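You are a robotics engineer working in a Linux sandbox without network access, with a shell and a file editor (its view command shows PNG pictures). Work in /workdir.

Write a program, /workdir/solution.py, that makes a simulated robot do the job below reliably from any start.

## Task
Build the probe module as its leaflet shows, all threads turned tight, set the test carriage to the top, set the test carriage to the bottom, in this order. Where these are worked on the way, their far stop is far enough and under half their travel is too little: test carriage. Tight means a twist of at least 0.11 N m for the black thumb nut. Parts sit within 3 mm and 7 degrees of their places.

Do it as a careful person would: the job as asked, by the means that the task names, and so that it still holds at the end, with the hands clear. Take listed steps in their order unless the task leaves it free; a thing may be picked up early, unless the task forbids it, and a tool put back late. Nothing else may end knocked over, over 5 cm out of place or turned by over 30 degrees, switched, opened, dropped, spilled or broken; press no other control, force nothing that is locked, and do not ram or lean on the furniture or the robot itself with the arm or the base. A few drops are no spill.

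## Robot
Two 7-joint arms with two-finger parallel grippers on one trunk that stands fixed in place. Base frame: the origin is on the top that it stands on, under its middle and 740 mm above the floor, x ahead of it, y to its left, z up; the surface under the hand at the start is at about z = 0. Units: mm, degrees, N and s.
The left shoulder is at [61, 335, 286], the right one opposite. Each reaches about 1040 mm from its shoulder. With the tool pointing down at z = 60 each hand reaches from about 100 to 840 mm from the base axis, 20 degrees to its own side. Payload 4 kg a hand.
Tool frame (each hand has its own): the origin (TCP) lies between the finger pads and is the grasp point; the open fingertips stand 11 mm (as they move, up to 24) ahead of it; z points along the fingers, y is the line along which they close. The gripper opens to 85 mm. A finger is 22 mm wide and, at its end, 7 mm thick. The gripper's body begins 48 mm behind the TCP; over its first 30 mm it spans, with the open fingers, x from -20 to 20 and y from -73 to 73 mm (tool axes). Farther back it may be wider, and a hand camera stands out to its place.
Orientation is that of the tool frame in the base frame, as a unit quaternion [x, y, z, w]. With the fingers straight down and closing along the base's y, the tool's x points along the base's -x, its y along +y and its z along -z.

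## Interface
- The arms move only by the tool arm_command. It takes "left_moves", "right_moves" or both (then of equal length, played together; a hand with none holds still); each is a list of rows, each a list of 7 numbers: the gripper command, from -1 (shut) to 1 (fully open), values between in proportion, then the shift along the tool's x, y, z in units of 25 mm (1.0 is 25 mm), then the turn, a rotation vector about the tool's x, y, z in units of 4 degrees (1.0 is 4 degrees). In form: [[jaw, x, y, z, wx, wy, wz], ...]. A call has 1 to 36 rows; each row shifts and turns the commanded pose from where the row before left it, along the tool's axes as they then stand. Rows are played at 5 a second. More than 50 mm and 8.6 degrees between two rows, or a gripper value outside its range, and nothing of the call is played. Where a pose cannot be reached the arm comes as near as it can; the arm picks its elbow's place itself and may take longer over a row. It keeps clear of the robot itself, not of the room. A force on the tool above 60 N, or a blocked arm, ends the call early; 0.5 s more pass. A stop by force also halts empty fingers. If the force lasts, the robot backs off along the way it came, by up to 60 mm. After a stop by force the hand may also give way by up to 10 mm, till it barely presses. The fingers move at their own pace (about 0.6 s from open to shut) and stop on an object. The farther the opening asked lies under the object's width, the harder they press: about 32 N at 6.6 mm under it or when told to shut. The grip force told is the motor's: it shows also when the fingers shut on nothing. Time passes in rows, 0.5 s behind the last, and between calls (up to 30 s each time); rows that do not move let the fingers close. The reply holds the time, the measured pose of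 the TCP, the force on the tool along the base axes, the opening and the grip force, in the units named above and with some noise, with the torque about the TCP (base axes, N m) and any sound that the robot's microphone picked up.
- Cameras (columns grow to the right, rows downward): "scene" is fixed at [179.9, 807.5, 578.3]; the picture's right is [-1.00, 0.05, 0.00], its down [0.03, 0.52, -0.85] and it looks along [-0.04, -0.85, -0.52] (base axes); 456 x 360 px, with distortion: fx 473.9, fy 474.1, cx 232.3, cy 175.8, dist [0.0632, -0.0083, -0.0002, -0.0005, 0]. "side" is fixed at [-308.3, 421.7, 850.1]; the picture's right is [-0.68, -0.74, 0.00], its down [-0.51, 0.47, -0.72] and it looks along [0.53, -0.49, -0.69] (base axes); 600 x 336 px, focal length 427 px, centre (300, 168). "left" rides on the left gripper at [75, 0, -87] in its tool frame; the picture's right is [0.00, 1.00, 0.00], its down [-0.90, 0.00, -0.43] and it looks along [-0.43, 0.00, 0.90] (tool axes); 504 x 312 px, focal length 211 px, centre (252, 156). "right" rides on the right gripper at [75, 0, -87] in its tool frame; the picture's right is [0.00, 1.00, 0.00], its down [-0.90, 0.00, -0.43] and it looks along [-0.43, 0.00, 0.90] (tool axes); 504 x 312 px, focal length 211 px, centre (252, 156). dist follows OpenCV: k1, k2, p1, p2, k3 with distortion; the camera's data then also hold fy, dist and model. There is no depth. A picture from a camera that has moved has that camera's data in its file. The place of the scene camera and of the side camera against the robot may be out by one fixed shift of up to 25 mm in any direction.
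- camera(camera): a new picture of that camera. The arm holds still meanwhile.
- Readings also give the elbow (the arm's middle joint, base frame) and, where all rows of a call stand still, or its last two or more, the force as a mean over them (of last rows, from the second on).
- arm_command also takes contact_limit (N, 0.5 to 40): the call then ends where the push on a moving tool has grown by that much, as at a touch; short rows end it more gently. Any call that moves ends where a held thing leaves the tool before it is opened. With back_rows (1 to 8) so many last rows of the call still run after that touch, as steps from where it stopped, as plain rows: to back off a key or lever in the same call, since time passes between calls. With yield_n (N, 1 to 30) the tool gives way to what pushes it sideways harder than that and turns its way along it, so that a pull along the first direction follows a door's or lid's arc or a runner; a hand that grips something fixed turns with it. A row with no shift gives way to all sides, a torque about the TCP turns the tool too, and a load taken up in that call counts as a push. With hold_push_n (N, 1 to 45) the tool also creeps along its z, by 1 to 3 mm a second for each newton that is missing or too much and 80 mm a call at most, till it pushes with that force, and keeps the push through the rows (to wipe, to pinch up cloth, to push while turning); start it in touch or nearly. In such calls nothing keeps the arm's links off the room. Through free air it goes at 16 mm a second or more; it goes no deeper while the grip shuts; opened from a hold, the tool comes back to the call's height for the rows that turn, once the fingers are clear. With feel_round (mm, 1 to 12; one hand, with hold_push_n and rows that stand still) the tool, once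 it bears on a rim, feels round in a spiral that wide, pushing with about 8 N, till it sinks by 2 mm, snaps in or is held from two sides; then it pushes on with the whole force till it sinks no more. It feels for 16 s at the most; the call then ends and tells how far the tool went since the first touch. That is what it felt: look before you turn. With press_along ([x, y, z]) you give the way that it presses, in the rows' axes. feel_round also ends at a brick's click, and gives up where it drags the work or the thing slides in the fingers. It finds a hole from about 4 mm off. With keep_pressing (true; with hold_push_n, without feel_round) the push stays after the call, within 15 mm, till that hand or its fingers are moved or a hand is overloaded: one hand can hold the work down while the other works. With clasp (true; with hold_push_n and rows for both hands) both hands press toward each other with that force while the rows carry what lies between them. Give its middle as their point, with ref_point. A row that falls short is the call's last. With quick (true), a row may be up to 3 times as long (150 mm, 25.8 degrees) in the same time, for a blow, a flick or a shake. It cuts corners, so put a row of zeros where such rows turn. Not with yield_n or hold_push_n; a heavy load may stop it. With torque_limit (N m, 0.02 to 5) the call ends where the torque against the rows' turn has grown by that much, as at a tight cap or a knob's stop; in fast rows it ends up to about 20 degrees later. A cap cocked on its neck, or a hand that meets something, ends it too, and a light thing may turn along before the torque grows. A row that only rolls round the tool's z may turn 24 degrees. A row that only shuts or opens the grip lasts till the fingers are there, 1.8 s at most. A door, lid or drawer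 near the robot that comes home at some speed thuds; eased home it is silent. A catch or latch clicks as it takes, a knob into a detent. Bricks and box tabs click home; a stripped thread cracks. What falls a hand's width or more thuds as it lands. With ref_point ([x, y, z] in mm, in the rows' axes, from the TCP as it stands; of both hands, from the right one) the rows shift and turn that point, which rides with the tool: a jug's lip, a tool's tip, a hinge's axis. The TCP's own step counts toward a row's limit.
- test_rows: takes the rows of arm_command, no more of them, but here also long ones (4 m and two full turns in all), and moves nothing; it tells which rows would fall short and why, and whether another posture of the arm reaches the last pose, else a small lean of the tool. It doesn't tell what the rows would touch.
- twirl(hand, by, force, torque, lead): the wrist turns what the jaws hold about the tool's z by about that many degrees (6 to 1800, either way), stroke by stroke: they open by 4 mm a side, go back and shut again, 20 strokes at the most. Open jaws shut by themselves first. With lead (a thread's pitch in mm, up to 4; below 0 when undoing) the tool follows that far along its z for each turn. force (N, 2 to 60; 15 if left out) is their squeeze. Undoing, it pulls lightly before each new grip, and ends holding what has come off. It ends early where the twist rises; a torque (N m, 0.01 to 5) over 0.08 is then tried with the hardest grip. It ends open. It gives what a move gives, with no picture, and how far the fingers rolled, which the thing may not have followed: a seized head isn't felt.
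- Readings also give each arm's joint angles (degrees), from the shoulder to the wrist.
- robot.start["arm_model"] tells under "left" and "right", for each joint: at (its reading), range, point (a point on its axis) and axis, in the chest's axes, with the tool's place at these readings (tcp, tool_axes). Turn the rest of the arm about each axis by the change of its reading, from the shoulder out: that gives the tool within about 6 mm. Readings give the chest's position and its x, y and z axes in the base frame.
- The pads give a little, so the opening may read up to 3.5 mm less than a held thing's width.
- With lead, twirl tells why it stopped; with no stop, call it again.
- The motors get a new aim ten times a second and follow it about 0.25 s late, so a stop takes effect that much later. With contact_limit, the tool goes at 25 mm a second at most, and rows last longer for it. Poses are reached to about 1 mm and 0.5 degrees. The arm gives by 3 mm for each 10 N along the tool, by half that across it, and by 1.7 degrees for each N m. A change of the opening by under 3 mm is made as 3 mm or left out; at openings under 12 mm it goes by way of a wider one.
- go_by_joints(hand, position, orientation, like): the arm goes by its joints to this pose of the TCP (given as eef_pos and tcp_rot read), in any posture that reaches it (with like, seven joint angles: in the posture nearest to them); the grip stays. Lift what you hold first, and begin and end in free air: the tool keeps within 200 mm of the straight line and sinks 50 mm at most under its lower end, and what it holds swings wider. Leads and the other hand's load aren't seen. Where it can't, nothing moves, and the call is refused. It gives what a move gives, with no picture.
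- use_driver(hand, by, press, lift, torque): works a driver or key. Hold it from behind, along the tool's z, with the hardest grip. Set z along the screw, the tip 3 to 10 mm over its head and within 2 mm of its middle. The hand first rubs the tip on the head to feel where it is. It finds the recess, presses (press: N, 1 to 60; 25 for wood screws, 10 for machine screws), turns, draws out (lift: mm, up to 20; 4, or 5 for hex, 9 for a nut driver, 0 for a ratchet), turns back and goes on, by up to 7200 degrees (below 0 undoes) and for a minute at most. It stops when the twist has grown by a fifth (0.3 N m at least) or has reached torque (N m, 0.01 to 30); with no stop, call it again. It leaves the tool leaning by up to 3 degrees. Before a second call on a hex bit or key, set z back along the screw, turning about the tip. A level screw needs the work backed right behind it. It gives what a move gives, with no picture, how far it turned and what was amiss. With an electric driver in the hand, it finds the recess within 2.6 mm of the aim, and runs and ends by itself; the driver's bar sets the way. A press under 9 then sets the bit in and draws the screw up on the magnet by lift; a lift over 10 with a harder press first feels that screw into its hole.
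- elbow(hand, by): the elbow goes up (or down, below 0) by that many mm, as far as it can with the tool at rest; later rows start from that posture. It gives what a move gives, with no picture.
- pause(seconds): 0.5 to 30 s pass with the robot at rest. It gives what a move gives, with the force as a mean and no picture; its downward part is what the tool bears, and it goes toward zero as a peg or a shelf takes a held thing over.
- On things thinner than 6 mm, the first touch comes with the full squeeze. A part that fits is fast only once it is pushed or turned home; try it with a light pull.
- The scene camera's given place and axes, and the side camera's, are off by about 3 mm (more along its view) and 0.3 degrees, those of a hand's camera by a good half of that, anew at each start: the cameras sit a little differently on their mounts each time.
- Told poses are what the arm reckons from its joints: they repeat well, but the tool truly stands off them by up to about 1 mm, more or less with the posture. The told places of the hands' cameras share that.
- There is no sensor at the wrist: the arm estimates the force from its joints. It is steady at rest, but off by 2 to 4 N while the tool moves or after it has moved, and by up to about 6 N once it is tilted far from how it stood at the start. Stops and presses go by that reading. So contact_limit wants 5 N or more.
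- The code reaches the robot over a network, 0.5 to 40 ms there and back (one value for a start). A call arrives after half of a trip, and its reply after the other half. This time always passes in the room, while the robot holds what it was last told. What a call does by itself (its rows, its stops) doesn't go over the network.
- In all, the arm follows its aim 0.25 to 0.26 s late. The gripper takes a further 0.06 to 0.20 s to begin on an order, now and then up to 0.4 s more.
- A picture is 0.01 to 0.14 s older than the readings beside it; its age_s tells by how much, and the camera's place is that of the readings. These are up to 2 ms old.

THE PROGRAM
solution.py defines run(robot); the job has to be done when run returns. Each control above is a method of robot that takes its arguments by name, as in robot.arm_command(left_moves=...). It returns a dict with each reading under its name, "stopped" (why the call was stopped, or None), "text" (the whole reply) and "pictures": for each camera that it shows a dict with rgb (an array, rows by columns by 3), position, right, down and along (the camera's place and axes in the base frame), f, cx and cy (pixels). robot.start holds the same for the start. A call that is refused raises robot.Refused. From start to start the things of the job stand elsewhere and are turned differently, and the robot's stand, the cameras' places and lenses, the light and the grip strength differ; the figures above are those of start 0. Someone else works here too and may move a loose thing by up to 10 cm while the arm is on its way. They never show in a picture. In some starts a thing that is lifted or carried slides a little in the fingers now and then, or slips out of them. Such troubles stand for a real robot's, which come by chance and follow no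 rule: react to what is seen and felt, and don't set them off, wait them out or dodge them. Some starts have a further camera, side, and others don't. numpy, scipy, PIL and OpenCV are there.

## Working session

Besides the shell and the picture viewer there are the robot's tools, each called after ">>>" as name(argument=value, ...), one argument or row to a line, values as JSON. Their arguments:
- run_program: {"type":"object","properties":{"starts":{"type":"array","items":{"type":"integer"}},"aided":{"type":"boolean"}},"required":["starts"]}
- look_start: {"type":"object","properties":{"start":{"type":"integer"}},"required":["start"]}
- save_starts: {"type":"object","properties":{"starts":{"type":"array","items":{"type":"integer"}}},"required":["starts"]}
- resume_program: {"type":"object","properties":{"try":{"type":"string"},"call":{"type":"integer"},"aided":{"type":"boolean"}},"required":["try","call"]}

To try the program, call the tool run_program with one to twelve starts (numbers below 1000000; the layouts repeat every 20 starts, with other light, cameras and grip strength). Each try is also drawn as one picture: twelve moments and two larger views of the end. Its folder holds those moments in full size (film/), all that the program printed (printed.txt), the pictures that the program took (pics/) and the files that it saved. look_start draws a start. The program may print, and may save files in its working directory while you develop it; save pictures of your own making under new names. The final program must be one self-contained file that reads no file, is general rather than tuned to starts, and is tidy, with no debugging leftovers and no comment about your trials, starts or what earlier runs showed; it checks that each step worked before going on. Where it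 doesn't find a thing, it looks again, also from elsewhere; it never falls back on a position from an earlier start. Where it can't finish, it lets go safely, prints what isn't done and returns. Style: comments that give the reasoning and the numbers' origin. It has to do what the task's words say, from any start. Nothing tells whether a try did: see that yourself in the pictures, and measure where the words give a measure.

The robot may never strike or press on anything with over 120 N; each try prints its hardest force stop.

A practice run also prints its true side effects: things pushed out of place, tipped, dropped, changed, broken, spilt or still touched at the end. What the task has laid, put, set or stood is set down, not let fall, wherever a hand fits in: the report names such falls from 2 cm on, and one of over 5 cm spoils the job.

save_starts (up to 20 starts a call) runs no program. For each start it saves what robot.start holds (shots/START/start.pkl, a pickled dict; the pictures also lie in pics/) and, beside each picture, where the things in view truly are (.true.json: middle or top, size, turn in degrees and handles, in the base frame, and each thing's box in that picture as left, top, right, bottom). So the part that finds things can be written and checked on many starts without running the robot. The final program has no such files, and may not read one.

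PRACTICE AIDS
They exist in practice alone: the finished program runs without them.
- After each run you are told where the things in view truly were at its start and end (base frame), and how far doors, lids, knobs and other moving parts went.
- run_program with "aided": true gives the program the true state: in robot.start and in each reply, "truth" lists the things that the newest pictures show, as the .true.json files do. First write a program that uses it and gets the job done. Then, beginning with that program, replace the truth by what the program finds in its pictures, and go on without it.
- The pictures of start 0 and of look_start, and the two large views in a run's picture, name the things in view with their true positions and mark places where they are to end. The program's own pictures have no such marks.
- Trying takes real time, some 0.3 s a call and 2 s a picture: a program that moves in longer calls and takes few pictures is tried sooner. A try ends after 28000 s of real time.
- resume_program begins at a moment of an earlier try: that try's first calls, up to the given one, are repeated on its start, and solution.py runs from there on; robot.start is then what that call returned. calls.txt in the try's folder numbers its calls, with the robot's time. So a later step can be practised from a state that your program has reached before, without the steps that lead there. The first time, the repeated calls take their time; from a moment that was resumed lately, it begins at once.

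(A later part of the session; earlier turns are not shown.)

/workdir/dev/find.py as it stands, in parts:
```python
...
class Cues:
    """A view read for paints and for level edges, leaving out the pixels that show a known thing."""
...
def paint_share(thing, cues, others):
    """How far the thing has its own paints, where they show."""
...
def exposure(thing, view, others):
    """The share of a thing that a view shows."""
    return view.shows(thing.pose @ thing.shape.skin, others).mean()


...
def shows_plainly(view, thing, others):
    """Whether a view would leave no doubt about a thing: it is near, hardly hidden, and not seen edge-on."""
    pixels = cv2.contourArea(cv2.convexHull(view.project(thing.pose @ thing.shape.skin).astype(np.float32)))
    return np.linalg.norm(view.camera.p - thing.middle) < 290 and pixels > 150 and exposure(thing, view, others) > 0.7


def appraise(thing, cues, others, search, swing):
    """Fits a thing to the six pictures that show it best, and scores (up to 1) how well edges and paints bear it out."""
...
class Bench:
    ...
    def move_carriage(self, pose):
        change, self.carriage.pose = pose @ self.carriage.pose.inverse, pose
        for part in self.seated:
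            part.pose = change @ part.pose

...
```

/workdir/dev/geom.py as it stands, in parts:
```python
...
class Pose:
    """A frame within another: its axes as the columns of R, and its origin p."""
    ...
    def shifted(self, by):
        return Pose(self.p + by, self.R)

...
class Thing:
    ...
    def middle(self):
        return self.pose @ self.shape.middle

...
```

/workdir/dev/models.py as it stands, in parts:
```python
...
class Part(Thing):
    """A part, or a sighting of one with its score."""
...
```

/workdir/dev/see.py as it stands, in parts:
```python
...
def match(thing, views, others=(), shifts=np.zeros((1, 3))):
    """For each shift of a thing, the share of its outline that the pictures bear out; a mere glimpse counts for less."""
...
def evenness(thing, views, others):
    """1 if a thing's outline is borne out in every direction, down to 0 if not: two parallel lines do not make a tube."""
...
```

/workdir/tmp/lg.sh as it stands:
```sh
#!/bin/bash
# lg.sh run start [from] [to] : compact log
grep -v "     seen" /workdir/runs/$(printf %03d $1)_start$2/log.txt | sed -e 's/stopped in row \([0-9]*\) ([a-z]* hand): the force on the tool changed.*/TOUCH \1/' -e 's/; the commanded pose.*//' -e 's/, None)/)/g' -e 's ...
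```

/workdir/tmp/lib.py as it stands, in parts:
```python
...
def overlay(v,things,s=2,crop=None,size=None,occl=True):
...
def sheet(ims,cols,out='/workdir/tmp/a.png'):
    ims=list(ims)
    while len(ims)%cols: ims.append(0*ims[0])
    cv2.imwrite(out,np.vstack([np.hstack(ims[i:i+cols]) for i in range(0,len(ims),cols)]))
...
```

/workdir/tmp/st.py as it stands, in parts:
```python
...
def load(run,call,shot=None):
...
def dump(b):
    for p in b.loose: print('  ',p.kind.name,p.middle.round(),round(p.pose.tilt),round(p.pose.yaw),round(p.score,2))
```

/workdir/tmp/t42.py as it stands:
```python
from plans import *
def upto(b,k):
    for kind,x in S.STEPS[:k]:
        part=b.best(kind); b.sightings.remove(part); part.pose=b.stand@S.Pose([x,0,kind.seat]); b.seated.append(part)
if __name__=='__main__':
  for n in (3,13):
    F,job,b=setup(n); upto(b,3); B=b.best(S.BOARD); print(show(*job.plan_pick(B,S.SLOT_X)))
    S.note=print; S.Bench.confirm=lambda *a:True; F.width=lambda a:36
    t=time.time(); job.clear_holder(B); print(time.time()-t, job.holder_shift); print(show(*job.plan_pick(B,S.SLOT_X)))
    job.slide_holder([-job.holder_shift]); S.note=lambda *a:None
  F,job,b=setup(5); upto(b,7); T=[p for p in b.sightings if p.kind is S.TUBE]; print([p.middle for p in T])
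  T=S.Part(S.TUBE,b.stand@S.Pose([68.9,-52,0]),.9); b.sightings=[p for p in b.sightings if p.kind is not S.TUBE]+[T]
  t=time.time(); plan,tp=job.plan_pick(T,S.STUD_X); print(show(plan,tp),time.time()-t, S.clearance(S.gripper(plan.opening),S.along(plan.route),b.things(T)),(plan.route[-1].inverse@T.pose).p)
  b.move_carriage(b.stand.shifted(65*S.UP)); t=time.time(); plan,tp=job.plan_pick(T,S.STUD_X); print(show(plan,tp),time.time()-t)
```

```bash
cd /workdir; W=200 tmp/lg.sh 29 37 | awk '/STEP 7/{p=1} p' | grep -v "in hand\|ease\| stand " | head -60;  W=180 tmp/lg.sh 29 45 | grep -v "in hand\|ease\| stand \|stroke [1-6]\|TOUCH\| grip \| press\| insert" | awk '/STEP 7/{p=1} p' | cut -c1-180 | head -150
```

```text
306#180] STEP 7
306#180] PLAN encoder wheel [388.7 55.8 5.8] 0 0 0.37 none [([390, 54, 6], 0, -59.0)]
306#180] INSPECT [389. 56. 6.] right 90 40 5.5
319#185] PLAN encoder wheel [388.7 55.5 5.7] 0 0 0.7 none [([390, 54, 6], 0, -59.0)]
319#185] CARRIAGE (65,) right 90 30 [84. -65.7 64.4] 24 3.7 [17. 25. 0. 114. -46. 42. -71.]
333#194] shut 16.1 [1. 0.2 0.6] [2.2 -1.1 0.8]
338#196] moved 62.7 False [2. 1. -4.2] 16.1
338#197] truth [([415, 53, 126], None, None, 62.4)]
343#204] truth [([415, 53, 126], None, None, 62.5)]
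343#204] INSPECT [389. 55. 6.] right 90 20 1.7
346#207] PLAN encoder wheel [388.9 54.7 5.7] 0 0 0.76 left yaw -120 lean 60 open 35 cost 27.1 tipped 0 [77. 67. 0. 64. 36. 98. -149.] [([390, 54, 6], 0, -59.0)]
382#214] PLAN encoder wheel [390.7 54.8 5.7] 0 0 0.7 left yaw -120 lean 60 open 35 cost 18.5 tipped 0 [77. 67. 0. 64. 37. 98. -149.] [([390, 54, 6], 0, -59.0)]
387#216] near 0.67 [0.08 0.18] [0.66] [390.1 55. 5.7] 0.0 -0.0 [([390, 54, 6], 0, -59.0)]
392#219] shut 20.7 33.6 [-0.6 0.1 -0.6] [0.3 -1.6 2.9]
392#220] grip [1.2 -0. 0. ]
395#223] TROUBLE there is no free spot for the encoder wheel
395#223] back off [[332., -45., 85.], [332., -45., 110.]]
397#224] TROUBLE there is no free spot for the encoder wheel
397#224] back off [[332., -45., 110.]]
398#225] TROUBLE there is no free spot for the encoder wheel
398#225] back off [[332., -45., 110.]]
399#226] TROUBLE there is no free spot for the encoder wheel
399#226] back off [[332., -45., 110.]]
400#227] TROUBLE there is no free spot for the encoder wheel
400#227] END 7
344#190] STEP 7
344#190] PLAN encoder wheel [253.3 60.1 5.8] 0 0 0.49 none [([252, 60, 6], 0, 43.0)]
344#190] INSPECT [253. 60. 6.] right -30 40 5.7
355#194] PLAN encoder wheel [252.9 59.1 5.7] 0 0 0.57 none [([252, 60, 6], 0, 43.0)]
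355#194] CARRIAGE (65,) right -90 20 [84. -83.3 65.5] 32 10.0 [26. 19. 0. 117. -29. 39. 86.]
372#204] shut 16.0 [-0.2 -0.5 -0.2] [-1.6 -1.9 4.5]
377#206] moved 64.6 False [2.2 -3.8 -1.4] 16.0
377#207] truth [([365, 53, 128], None, None, 64.9)]
383#214] truth [([365, 53, 128], None, None, 65.0)]
383#214] INSPECT [253. 59. 6.] right -60 20 2.2
389#218] PLAN encoder wheel [252.9 59.8 5.7] 0 0 0.74 left yaw 60 lean 55 open 35 cost 22.4 tipped 0 [-42. 62. -53. 119. -3. 44. 120.] [([252, 60, 6], 0, 43.0)]
408#227] PLAN encoder wheel [251.5 59.2 5.7] 0 0 0.75 left yaw 60 lean 55 open 35 cost 15.3 tipped 0 [-42. 62. -53. 119. -3. 44. 120.] [([252, 60, 6], 0, 43.0)]
412#229] near 0.75 [0.09 0.23] [0.79] [251.7 59.6 5.7] 0.0 -0.0 [([252, 60, 6], 0, 43.0)]
417#232] shut 20.4 32.7 [0. 0.1 -0. ] [-2.5 0.4 7.2]
420#236] ASIDE [340. 185. 26.] 60 55 [-25. 47. -20. 113. -31. 62. 150.]
426#241] ASIDE [340. 185. 26.] 60 55 [-25. 47. -20. 113. -31. 62. 150.]
431#243] down [-0. -0.1 -0.6] [-1.2 1. 6. ]
436#247] CARRIAGE (0,) left 90 10 [84. -67.7 66.2] 32 5.5 [52. 32. 0. 76. 6. 80. 36.]
453#258] shut 15.6 [-0.1 -0.1 0.5] [0. 0.6 1.9]
458#260] moved 14.0 True [-1. 1. 2.] 15.6
458#261] truth [([365, 53, 78], None, None, 14.8)]
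465#269] truth [([365, 53, 78], None, None, 14.8)]
465#269] INSPECT [379. -3. 51.] left 60 20 1.4
468#273] TROUBLE the carriage did not go where it should
468#273] back off [[357., -32., 153.]]
470#274] CARRIAGE (0,) left 90 10 [84. -80.7 66.2] 32 6.9 [53. 36. 0. 79. 6. 73. 35.]
480#284] shut 15.6 [0.5 0.2 -0.3] [0.3 0.8 0.5]
484#286] moved 0.0 False [1.6 2.6 5.7] 15.6
484#287] truth [([365, 53, 63], None, None, -0.0)]
491#295] truth [([365, 53, 63], None, None, -0.0)]
491#295] PLAN encoder wheel [334.7 175. 5.8] 0 0 0.52 left yaw 150 lean 0 open 35 cost 3.1 tipped None [29. 15. 0. 124. -0. 41. 1.] [([335, 175, 6], 0, 43.0)]
499#301] PLAN encoder wheel [334.7 174.8 5.7] 0 0 0.74 left yaw 150 lean 0 open 35 cost 2.5 tipped None [29. 15. 0. 124. -0. 41. 1.] [([335, 175, 6], 0, 43.0)]
502#303] near 0.76 [0.07 0.22] [0.78] [334.8 175. 5.7] 0.0 -0.0 [([335, 175, 6], 0, 43.0)]
507#306] shut 20.4 32.9 [-0.2 0.4 0. ] [-2.9 0.1 3.7]
510#310] PLACE encoder wheel yaw 0 cost 4.0 [53. 15. 0. 117. -0. 48. 127.]
542#331] touch [0.4 -0.3 1.2] [0.1 0.3 2. ]
542#332] > arm_command heard: snap
552#340] CHECK encoder wheel [0. 0. 0.] 0.75 0.74 else [0. 0. 12.] 0.16 [-0. 0.3 0.3] left 30 [315.5 54.8 92.9] [([316, 55, 94], 0, -106.0)]
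552#340] STEP 6
552#340] PLAN spacer tube [363.5 2.3 29. ] 0 0 0.53 none [([364, 3, 29], 1, -171.0)]
552#340] INSPECT [363. 2. 29.] left 0 20 1.7
563#344] PLAN spacer tube [362.6 3.1 29. ] 0 0 0.62 none [([364, 3, 29], 1, -171.0)]
563#344] CARRIAGE (65,) left 90 10 [84. -80.7 66.2] 32 7.6 [53. 37. 0. 80. 6. 71. 34.]
583#354] shut 15.6 [0.8 0.2 0.3] [1.5 -1.2 -0.1]
588#356] moved 64.1 False [1.5 1.9 -4.2] 15.6
588#357] truth [([365, 53, 128], None, None, 64.8)]
593#364] truth [([365, 53, 128], None, None, 64.8)]
593#364] INSPECT [363. 3. 29.] left 90 20 1.2
596#368] INSPECT [214. 356. 29.] left 150 20 2.2
605#374] INSPECT [260. 55. 0.] left 120 20 2.1
611#379] PLAN spacer tube [363.5 1.7 29. ] 0 0 0.46 left yaw 60 lean 35 open 29 cost 10.9 tipped 0 [72. 47. 0. 75. 25. 84. 39.] [([364, 3, 29], 0, -171.0)]
619#384] PLAN spacer tube [372.7 -64.5 29. ] 0 0 0.5 left yaw 105 lean 0 open 29 cost 2.0 tipped 0 [51. 33. 0. 86. -0. 61. 24.] [([374, -64, 29], 0, 31.0)]
624#388] PLAN spacer tube [373.3 -64.3 29. ] 0 0 0.54 left yaw 105 lean 0 open 29 cost 1.5 tipped 0 [51. 33. 0. 86. -0. 61. 24.] [([374, -64, 29], 0, 31.0)]
627#390] near 0.5 [0.11] [0.48] [373.3 -64.4 29. ] 0.0 0.0 [([374, -64, 29], 0, 31.0)]
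631#393] shut 14.5 32.3 [-0.2 0.2 -0.1] [-0.7 2.3 2.3]
635#397] ASIDE [175. -25. 58.] 75 0 [72. 21. 0. 114. -0. 45. 33.]
639#401] ASIDE [175. -25. 58.] 75 0 [72. 21. 0. 114. -0. 45. 33.]
644#403] down [-0. -0.2 0.2] [-0.2 2.2 3.2]
648#407] CARRIAGE (0,) left 90 10 [84. -80.7 66.2] 32 7.8 [53. 34. 0. 73. 6. 81. 35.]
658#416] shut 15.6 [0.2 -0.4 -0.1] [-1. -0.4 1.1]
665#418] moved 0.0 False [-3.3 -1.3 8.1] 15.6
665#419] truth [([365, 53, 63], None, None, -0.0)]
671#427] truth [([365, 53, 63], None, None, -0.0)]
671#427] PLAN spacer tube [174.6 -25. 29. ] 0 -30 0.52 left yaw 105 lean 0 open 29 cost 2.8 tipped None [72. 18. 0. 111. -0. 51. 3.] [([175, -25, 29], 0, 1.0)]
676#431] PLAN spacer tube [174.4 -25.9 29. ] 0 -30 0.57 left yaw 105 lean 0 open 29 cost 2.4 tipped None [72. 18. 0. 111. -0. 51. 3.] [([175, -25, 29], 0, 1.0)]
678#433] near 0.55 [0.1] [0.55] [174.2 -25.9 29. ] 0.0 -30.0 [([175, -25, 29], 0, 1.0)]
683#436] shut 14.5 32.4 [0.1 0.2 -0.3] [-1.5 1. 3.4]
687#440] PLACE spacer tube yaw 0 cost 3.5 [53. 12. 0. 114. -0. 55. 127.]
717#459] CHECK spacer tube [0. 0. -1.] 0.54 0.5 else [0. 0. 23.5] 0.11 [0.6 -0.3 0.5] left 30 [343.2 55.2 83.4] [([344, 55, 84], 0, -104.0)]
717#459] STEP 5
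717#459] PLAN spacer tube [363.7 2.2 29. ] 0 0 0.43 none [([364, 3, 29], 1, -171.0)]
717#459] INSPECT [364. 2. 29.] left 0 20 1.8
728#463] PLAN spacer tube [362.5 3.5 29. ] 0 0 0.64 none [([364, 3, 29], 1, -171.0)]
728#463] CARRIAGE (65,) left 90 10 [84. -80.7 66.2] 32 7.5 [53. 37. 0. 80. 6. 71. 34.]
747#473] shut 15.6 [0.8 -0.1 0.2] [0.7 -0.1 1.2]
752#475] moved 62.7 False [2.5 2.6 -4.8] 15.6
752#476] truth [([365, 53, 126], None, None, 63.3)]
757#483] truth [([365, 53, 126], None, None, 63.3)]
757#483] INSPECT [363. 3. 29.] left 90 20 1.2
760#487] INSPECT [331. 227. 8.] left 90 0 1.1
769#493] INSPECT [260. 55. 0.] left 90 20 2.2
775#498] INSPECT [295. 314. 29.] left 120 20 1.9
782#503] INSPECT [340. 55. 0.] left 90 20 1.8
789#508] INSPECT [237. 330. 29.] left 150 20 2.0
797#514] INSPECT [310. 10. 0.] left 150 0 1.0
803#519] PLAN spacer tube [363.6 2.4 29. ] 0 0 0.52 left yaw 60 lean 35 open 29 cost 12.6 tipped 0 [72. 47. 0. 75. 25. 84. 39.] [([364, 3, 29], 0, -171.0)]
812#524] PLAN spacer tube [363.2 1.7 29. ] 0 0 0.48 left yaw 60 lean 35 open 29 cost 10.7 tipped 0 [72. 47. 0. 75. 25. 84. 39.] [([364, 3, 29], 0, -171.0)]
815#526] near 0.5 [0.05] [0.54] [363. 1.4 29. ] 0.0 -0.0 [([364, 3, 29], 0, -171.0)]
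820#529] shut 14.8 32.6 [-0.6 -0.2 0. ] [1. 1.5 0.4]
824#533] ASIDE [175. -34. 52.] 90 35 [78. 45. 0. 81. 7. 88. 10.]
828#537] ASIDE [175. -34. 52.] 90 35 [78. 45. 0. 81. 7. 88. 10.]
832#539] down [-0.2 -0. 0.2] [0.9 2.7 0.7]
837#543] CARRIAGE (0,) left 90 20 [84. -63.3 65.5] 24 3.2 [56. 41. 0. 65. 11. 92. 32.]
847#552] shut 16.0 [0.2 -0.2 -0.3] [-2.1 0.9 2.1]
853#554] moved 0.0 False [-3.9 3.7 10.6] 16.0
853#555] truth [([365, 53, 63], None, None, -0.0)]
859#563] truth [([365, 53, 63], None, None, -0.0)]
859#563] PLAN spacer tube [174.6 -25. 29. ] 0 30 0.52 left yaw 105 lean 0 open 29 cost 2.3 tipped None [72. 18. 0. 111. -0. 51. 3.] [([174, -23, 29], 0, -141.0)]
864#567] PLAN spacer tube [174. -23.7 29. ] 0 30 0.57 left yaw 105 lean 0 open 29 cost 1.7 tipped None [72. 18. 0. 111. -0. 51. 3.] [([174, -23, 29], 0, -141.0)]
866#569] near 0.55 [0.09] [0.56] [174. -23.9 29. ] 0.0 30.0 [([174, -23, 29], 0, -141.0)]
871#572] shut 14.8 32.9 [0.3 -0.3 -0.7] [-0.1 -0.4 4.8]
875#576] PLACE spacer tube yaw 0 cost 3.3 [45. 17. 0. 107. -0. 56. 134.]
903#593] CHECK spacer tube [0. 0. 0.] 0.81 0.81 else [0.7 0. 3. ] 0.21 [0.2 0.5 0. ] left 30 [245.3 54.8 83.2] [([246, 55, 84], 0, 114.0)]
903#593] STEP 4
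903#593] PLAN cover [267.3 -171.5 30.4] 0 12 0.76 left yaw 12 lean 0 open 70 cost 1.0 tipped None [67. 38. -0. 77. 0. 65. 101.] [([267, -171, 30], 0, -78.0)]
907#597] PLAN cover [266.6 -171.5 30.4] 0 12 0.92 left yaw 12 lean 0 open 70 cost 0.5 tipped None [67. 38. -0. 77. 0. 65. 100.] [([267, -171, 30], 0, -78.0)]
909#599] near 0.85 [0.] [0.88] [266.8 -171.3 30.4] 0.0 12.2 [([267, -171, 30], 0, -78.0)]
914#602] shut 55.9 32.8 [-0.4 0.3 -0.3] [-1.3 1.4 2.1]
917#606] PLACE cover yaw 0 cost 0.9 [46. 17. 0. 107. -0. 56. 134.]
942#625] CHECK cover [0. 0. 0.] 0.85 0.46 else [-0.7 0. 7.5] 0.35 [0.1 0.6 -0.1] left 30 [294.2 55. 84.5] [([294, 55, 86], 0, -90.0)]
942#625] STEP 3
942#625] PLAN thumb nut [413.3 -163.9 7. ] 0 0 0.77 left yaw -30 lean 0 open 33 cost 4.9 tipped None [54. 48. -0. 63. 0. 69. 156.] [([414, -164, 7], 0, 166.0)]
947#629] PLAN thumb nut [412.1 -163.1 7. ] 0 0 0.85 left yaw -30 lean 0 open 33 cost 0.7 tipped None [54. 48. -0. 63. 0. 69. 156.] [([414, -164, 7], 0, 166.0)]
949#631] near 0.76 [] [0.68] [412.5 -163.5 7. ] 0.0 -0.0 [([414, -164, 7], 0, 166.0)]
954#634] shut 19.2 32.6 [0.4 0.2 -0.1] [-1.2 -1.4 3. ]
958#638] PLACE thumb nut yaw 0 cost 1.4 [53. 15. 0. 117. -0. 48. 127.]
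969#647] nudge [-0.5 0. 11. ] [-4.1 2.2 7.1]
969#648] > arm_command the left tool went since the first touch: [-1.2, 0.7, -9.8] | stopped in row 3 (left hand): it sank and bears again, or is held from two sides
974#648] feel [-1.8 0.5 1.1] [-3.3 0.5 2.3]
980#655] TIGHTEN left 105 -75 17.3 [1. 51. -90. 116. 54. 74. -37.]
1072#684] stroke 0.8 [-0.5 0.8 -0.2] 180 20.1 [-3.1 4.6 3.1] [-0.06 -0.11 0.04]
1079#686] stroke 0.3 [-0.5 1.2 -0.3] 180 20.1 [-2.4 3.8 3.2] [0.1 0.16 0.09]
1083#688] > arm_command stopped in row 5 (left hand): the torque grew by the amount asked
1085#688] stroke 0.16 [-0.9 -0.5 0.4] 50 19.2 [0.6 -0.3 1.4] [0.17 0.26 -0.11]
1087#690] nut [([344, 55, 123], 0, 161.0)]
1087#691] > arm_command stopped in row 4 (left hand): the torque grew by the amount asked
1089#691] stroke 0.1 [-0.3 -0. -0.7] 24 19.2 [-0.6 1.9 2.1] [-0.18 -0.1 -0.12]
1091#693] nut [([344, 55, 123], 0, 157.0)]
1091#694] > arm_command stopped in row 4 (left hand): the torque grew by the amount asked
1093#694] stroke 0.03 [-0.5 -0.5 -0. ] 24 19.2 [-0.8 -0.3 2.1] [0.03 0.02 -0.05]
1094#696] nut [([344, 55, 123], 0, 156.0)]
1098#697] stroke -0.47 [0.1 -1.2 0. ] 179 19.6 [-2.2 0.4 5.8] [-0.09 -0.16 0.07]
1101#699] nut [([344, 55, 123], 0, 148.0)]
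1110#706] CHECK thumb nut [0. 0. 0.] 0.72 0.72 else [0.7 0. 3. ] 0.2 [-0.9 0.8 -0.1] left 60 [344.2 54.5 122.1] [([344, 55, 123], 0, 148.0)]
1110#706] STEP 2
1110#706] PLAN thumb nut [292. -297.9 7. ] 0 0 0.72 left yaw 45 lean 0 open 33 cost 2.0 tipped None [70. 58. -0. 40. 0. 81. 65.] [([293, -299, 7], 0, 18.0)]
1115#710] PLAN thumb nut [292.6 -299.8 7. ] 0 0 0.75 left yaw 45 lean 0 open 33 cost 0.9 tipped None [70. 59. -0. 40. 0. 82. 65.] [([293, -299, 7], 0, 18.0)]
1117#712] near 0.73 [] [0.71] [292.4 -299.6 7. ] 0.0 -0.0 [([293, -299, 7], 0, 18.0)]
1121#715] shut 20.1 32.7 [-0.5 0.3 -0.3] [-0.3 1.1 2.8]
1125#719] PLACE thumb nut yaw 0 cost 1.8 [45. 20. 0. 110. -0. 51. 135.]
1143#733] TIGHTEN left 135 -45 15.1 [19. 24. -35. 109. 17. 52. -18.]
1232#762] stroke 0.79 [-0.2 1. 0. ] 180 19.2 [-2.9 5. 2.2] [0.01 -0.28 -0.02]
1240#764] stroke 0.29 [0.1 1. 0.4] 180 19.2 [-1.9 5.6 3.2] [-0.14 -0.11 0.08]
1243#766] > arm_command stopped in row 5 (left hand): the torque grew by the amount asked
1245#766] stroke 0.2 [0.4 0.2 0.3] 33 19.2 [-2. 0.7 1.2] [-0.23 -0.18 -0.11]
1246#768] nut [([246, 55, 123], 0, -63.0)]
1246#769] > arm_command stopped in row 4 (left hand): the torque grew by the amount asked
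1248#769] stroke 0.17 [0.3 0.7 0.2] 6 19.2 [0.1 1.3 1. ] [-0.14 0.22 -0.12]
1249#771] nut [([246, 55, 123], 0, -68.0)]
1249#772] > arm_command stopped in row 4 (left hand): the torque grew by the amount asked
```

View /workdir/runs/029_start37/film.png

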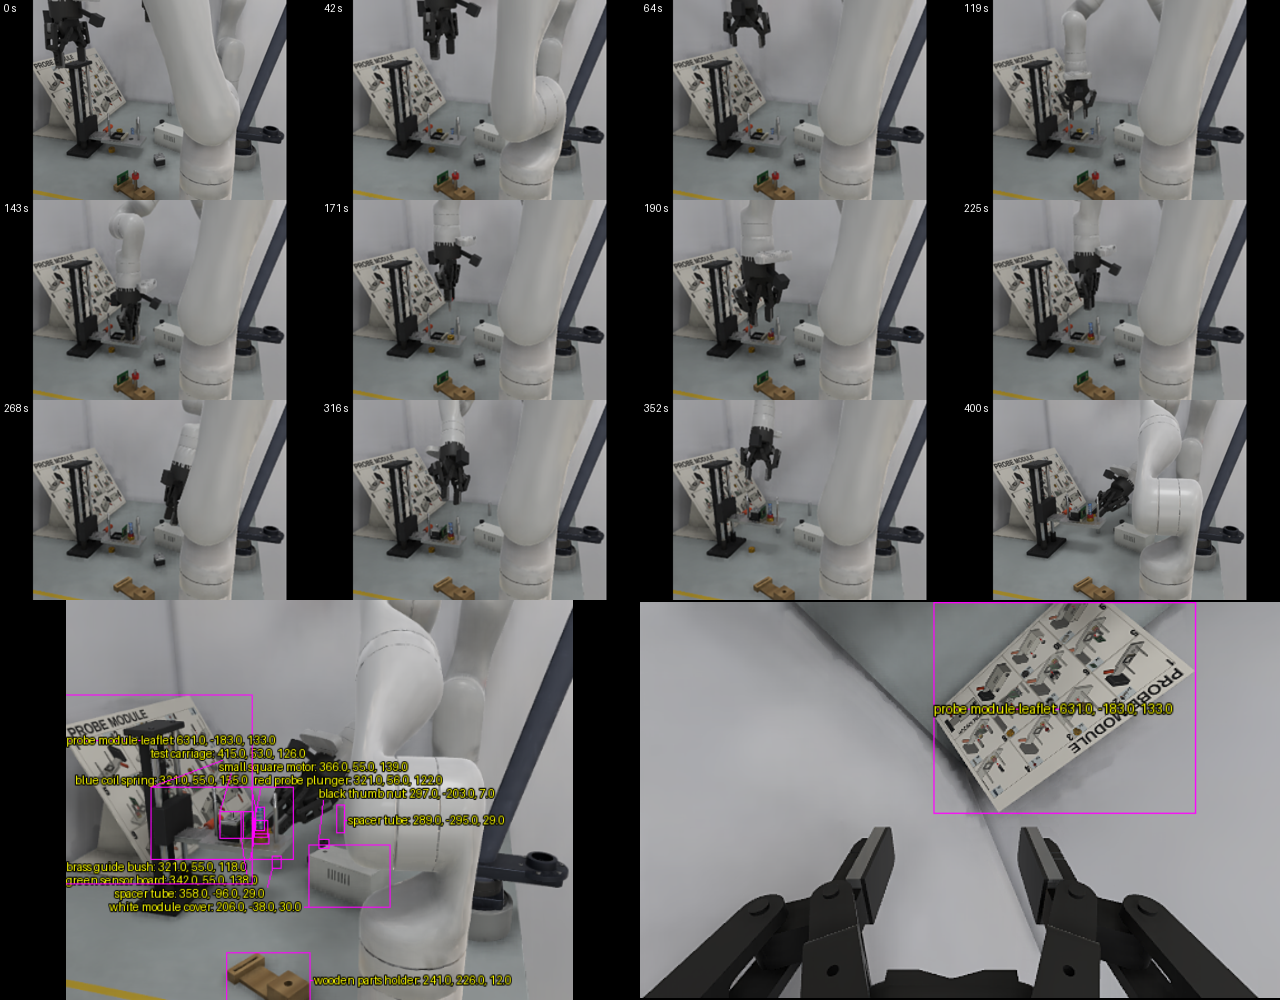

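```bash
cd /workdir && grep "seen spacer" runs/029_start45/log.txt | awk -F'#' '$2+0>=194 && $2+0<=380 || $2+0>=487 && $2+0<=520' | cut -c15-110; cd tmp; export OMP_NUM_THREADS=1 OPENBLAS_NUM_THREADS=1; cat > t67.py <<'E'
from st import *
import lib
F,job,b,view=load('029_start45',190); dump(b); base=b.carriage.pose
ims=[]
for c,up,o in ((218,65,60),(227,65,35),(241,65,20),(273,15,60),(344,0,60),(368,65,60),(379,65,60),(487,63,60)):
    b.move_carriage(base.shifted(up*S.UP)); v=view(c,o); t=S.Part(S.TUBE,S.Pose([363.5,2.5,0])); cu=[S.Cues(v,b.steady)]
    print(c,S.shows_plainly(v,t,b.steady),S.exposure(t,v,b.steady).round(2),S.appraise(t,cu,b.steady,5,0).round(2),t.middle.round(1),S.match(t,[v],b.steady),S.evenness(t,[v],b.steady),S.paint_share(t,cu,b.steady),v.faint)
    ims+=[lib.overlay(v,[],crop=t,size=250),lib.overlay(v,[t]+b.steady,crop=t,size=250)]
lib.sheet(ims,6)
E
python t67.py
```

```text
194]      seen spacer tube [370.  -60.6  29. ] 0 0 0.27 0.4 False
194]      seen spacer tube [343.  -58.2  29. ] 0 0 0.25 0.0 False
218]      seen spacer tube [365.    2.8  29. ] 0 0 0.34 0.52 False
227]      seen spacer tube [363.    2.3  29. ] 0 0 0.16 0.48 False
241]      seen spacer tube [436.9 124.5   7.4] 90 180 0.29 0.0 False
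241]      seen spacer tube [230.4 245.7   7.5] 90 -71 0.27 0.0 False
273]      seen spacer tube [373.  -64.1  29. ] 0 0 0.41 0.36 True
273]      seen spacer tube [347.8 -61.6  29. ] 0 0 0.02 0.25 True
273]      seen spacer tube [373.  -64.1  29. ] 0 0 0.41 0.0 True
273]      seen spacer tube [363.5   2.3  29. ] 0 0 0.53 0.0 True
301]      seen spacer tube [232.5 242.3   7.6] 90 -69 0.01 0.27 False
301]      seen spacer tube [348.  166.2  29. ] 0 0 0.28 0.0 True
344]      seen spacer tube [431.4 118.6   7.3] 90 168 0.0 0.29 False
344]      seen spacer tube [362.6   3.1  29. ] 0 0 0.62 0.53 True
344]      seen spacer tube [371.9 -63.7  29. ] 0 0 0.34 0.0 True
368]      seen spacer tube [362.4   1.5  29. ] 0 0 0.3 0.62 True
368]      seen spacer tube [373.2 -64.4  29. ] 0 0 0.26 0.0 True
368]      seen spacer tube [362.4   1.5  29. ] 0 0 0.3 0.0 True
379]      seen spacer tube [363.5   1.7  29. ] 0 0 0.46 0.0 True
379]      seen spacer tube [331.  226.7   7.5] 90 -87 0.27 0.0 False
487]      seen spacer tube [362.4   1.4  29. ] 0 0 0.31 0.64 True
487]      seen spacer tube [494.4 -34.7  11.4] 90 -95 0.12 0.27 True
487]      seen spacer tube [362.4   1.4  29. ] 0 0 0.31 0.0 True
493]      seen spacer tube [335.5 222.9   7.5] 90 -92 0.02 0.27 True
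503]      seen spacer tube [237.  329.6  29. ] 0 0 0.28 0.0 False
508]      seen spacer tube [363.    2.1  29. ] 0 0 0.42 0.0 True
514]      seen spacer tube [241.5 336.   29. ] 0 0 0.05 0.28 True
519]      seen spacer tube [363.6   2.4  29. ] 0 0 0.52 0.0 True
   thumb nut [ 413. -163.    7.] 0 0 0.71
   thumb nut [ 294. -299.    7.] 0 0 0.63
   holder [140. 126.  12.] 0 12 0.61
   cover [ 267. -171.   30.] 0 12 0.6
   spacer tube [363.   2.  29.] 0 0 0.52
   encoder wheel [253.  60.   6.] 0 0 0.49
   spacer tube [373. -64.  29.] 0 0 0.4
   other thing [352. 350.  14.] 0 0 0.17
   other thing [352. 415.  14.] 0 0 0.17
   other thing [288. 355.  14.] 0 0 0.17
   other thing [278. 420.  14.] 0 0 0.17
   other thing [267. 288.  14.] 0 0 0.17
218 False 0.5 0.37 [365.    2.8  29. ] [0.38] 1.0 0.9288579821586609 7.755341529846191
227 False 0.5 0.18 [363.3   2.5  29. ] [0.22] 1.0 0.7530406713485718 7.3875017166137695
241 False 0.5 0.32 [363.3   2.6  29. ] [0.38] 0.9676912647298518 0.8186951160430909 7.0721516609191895
273 True 1.0 0.52 [363.5   2.4  29. ] [0.54] 1.0 0.9375 7.727189540863037
344 True 1.0 0.61 [362.6   3.   29. ] [0.63] 1.0 0.9736868366599083 7.725159645080566
368 True 1.0 0.3 [362.4   1.5  29. ] [0.3] 1.0 0.9988979995250702 6.7920098304748535
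379 True 1.0 0.46 [363.4   1.7  29. ] [0.49] 1.0 0.92544986307621 7.870139122009277
487 True 1.0 0.3 [362.5   1.2  29. ] [0.31] 1.0 0.9897068589925766 6.8720221519470215
```

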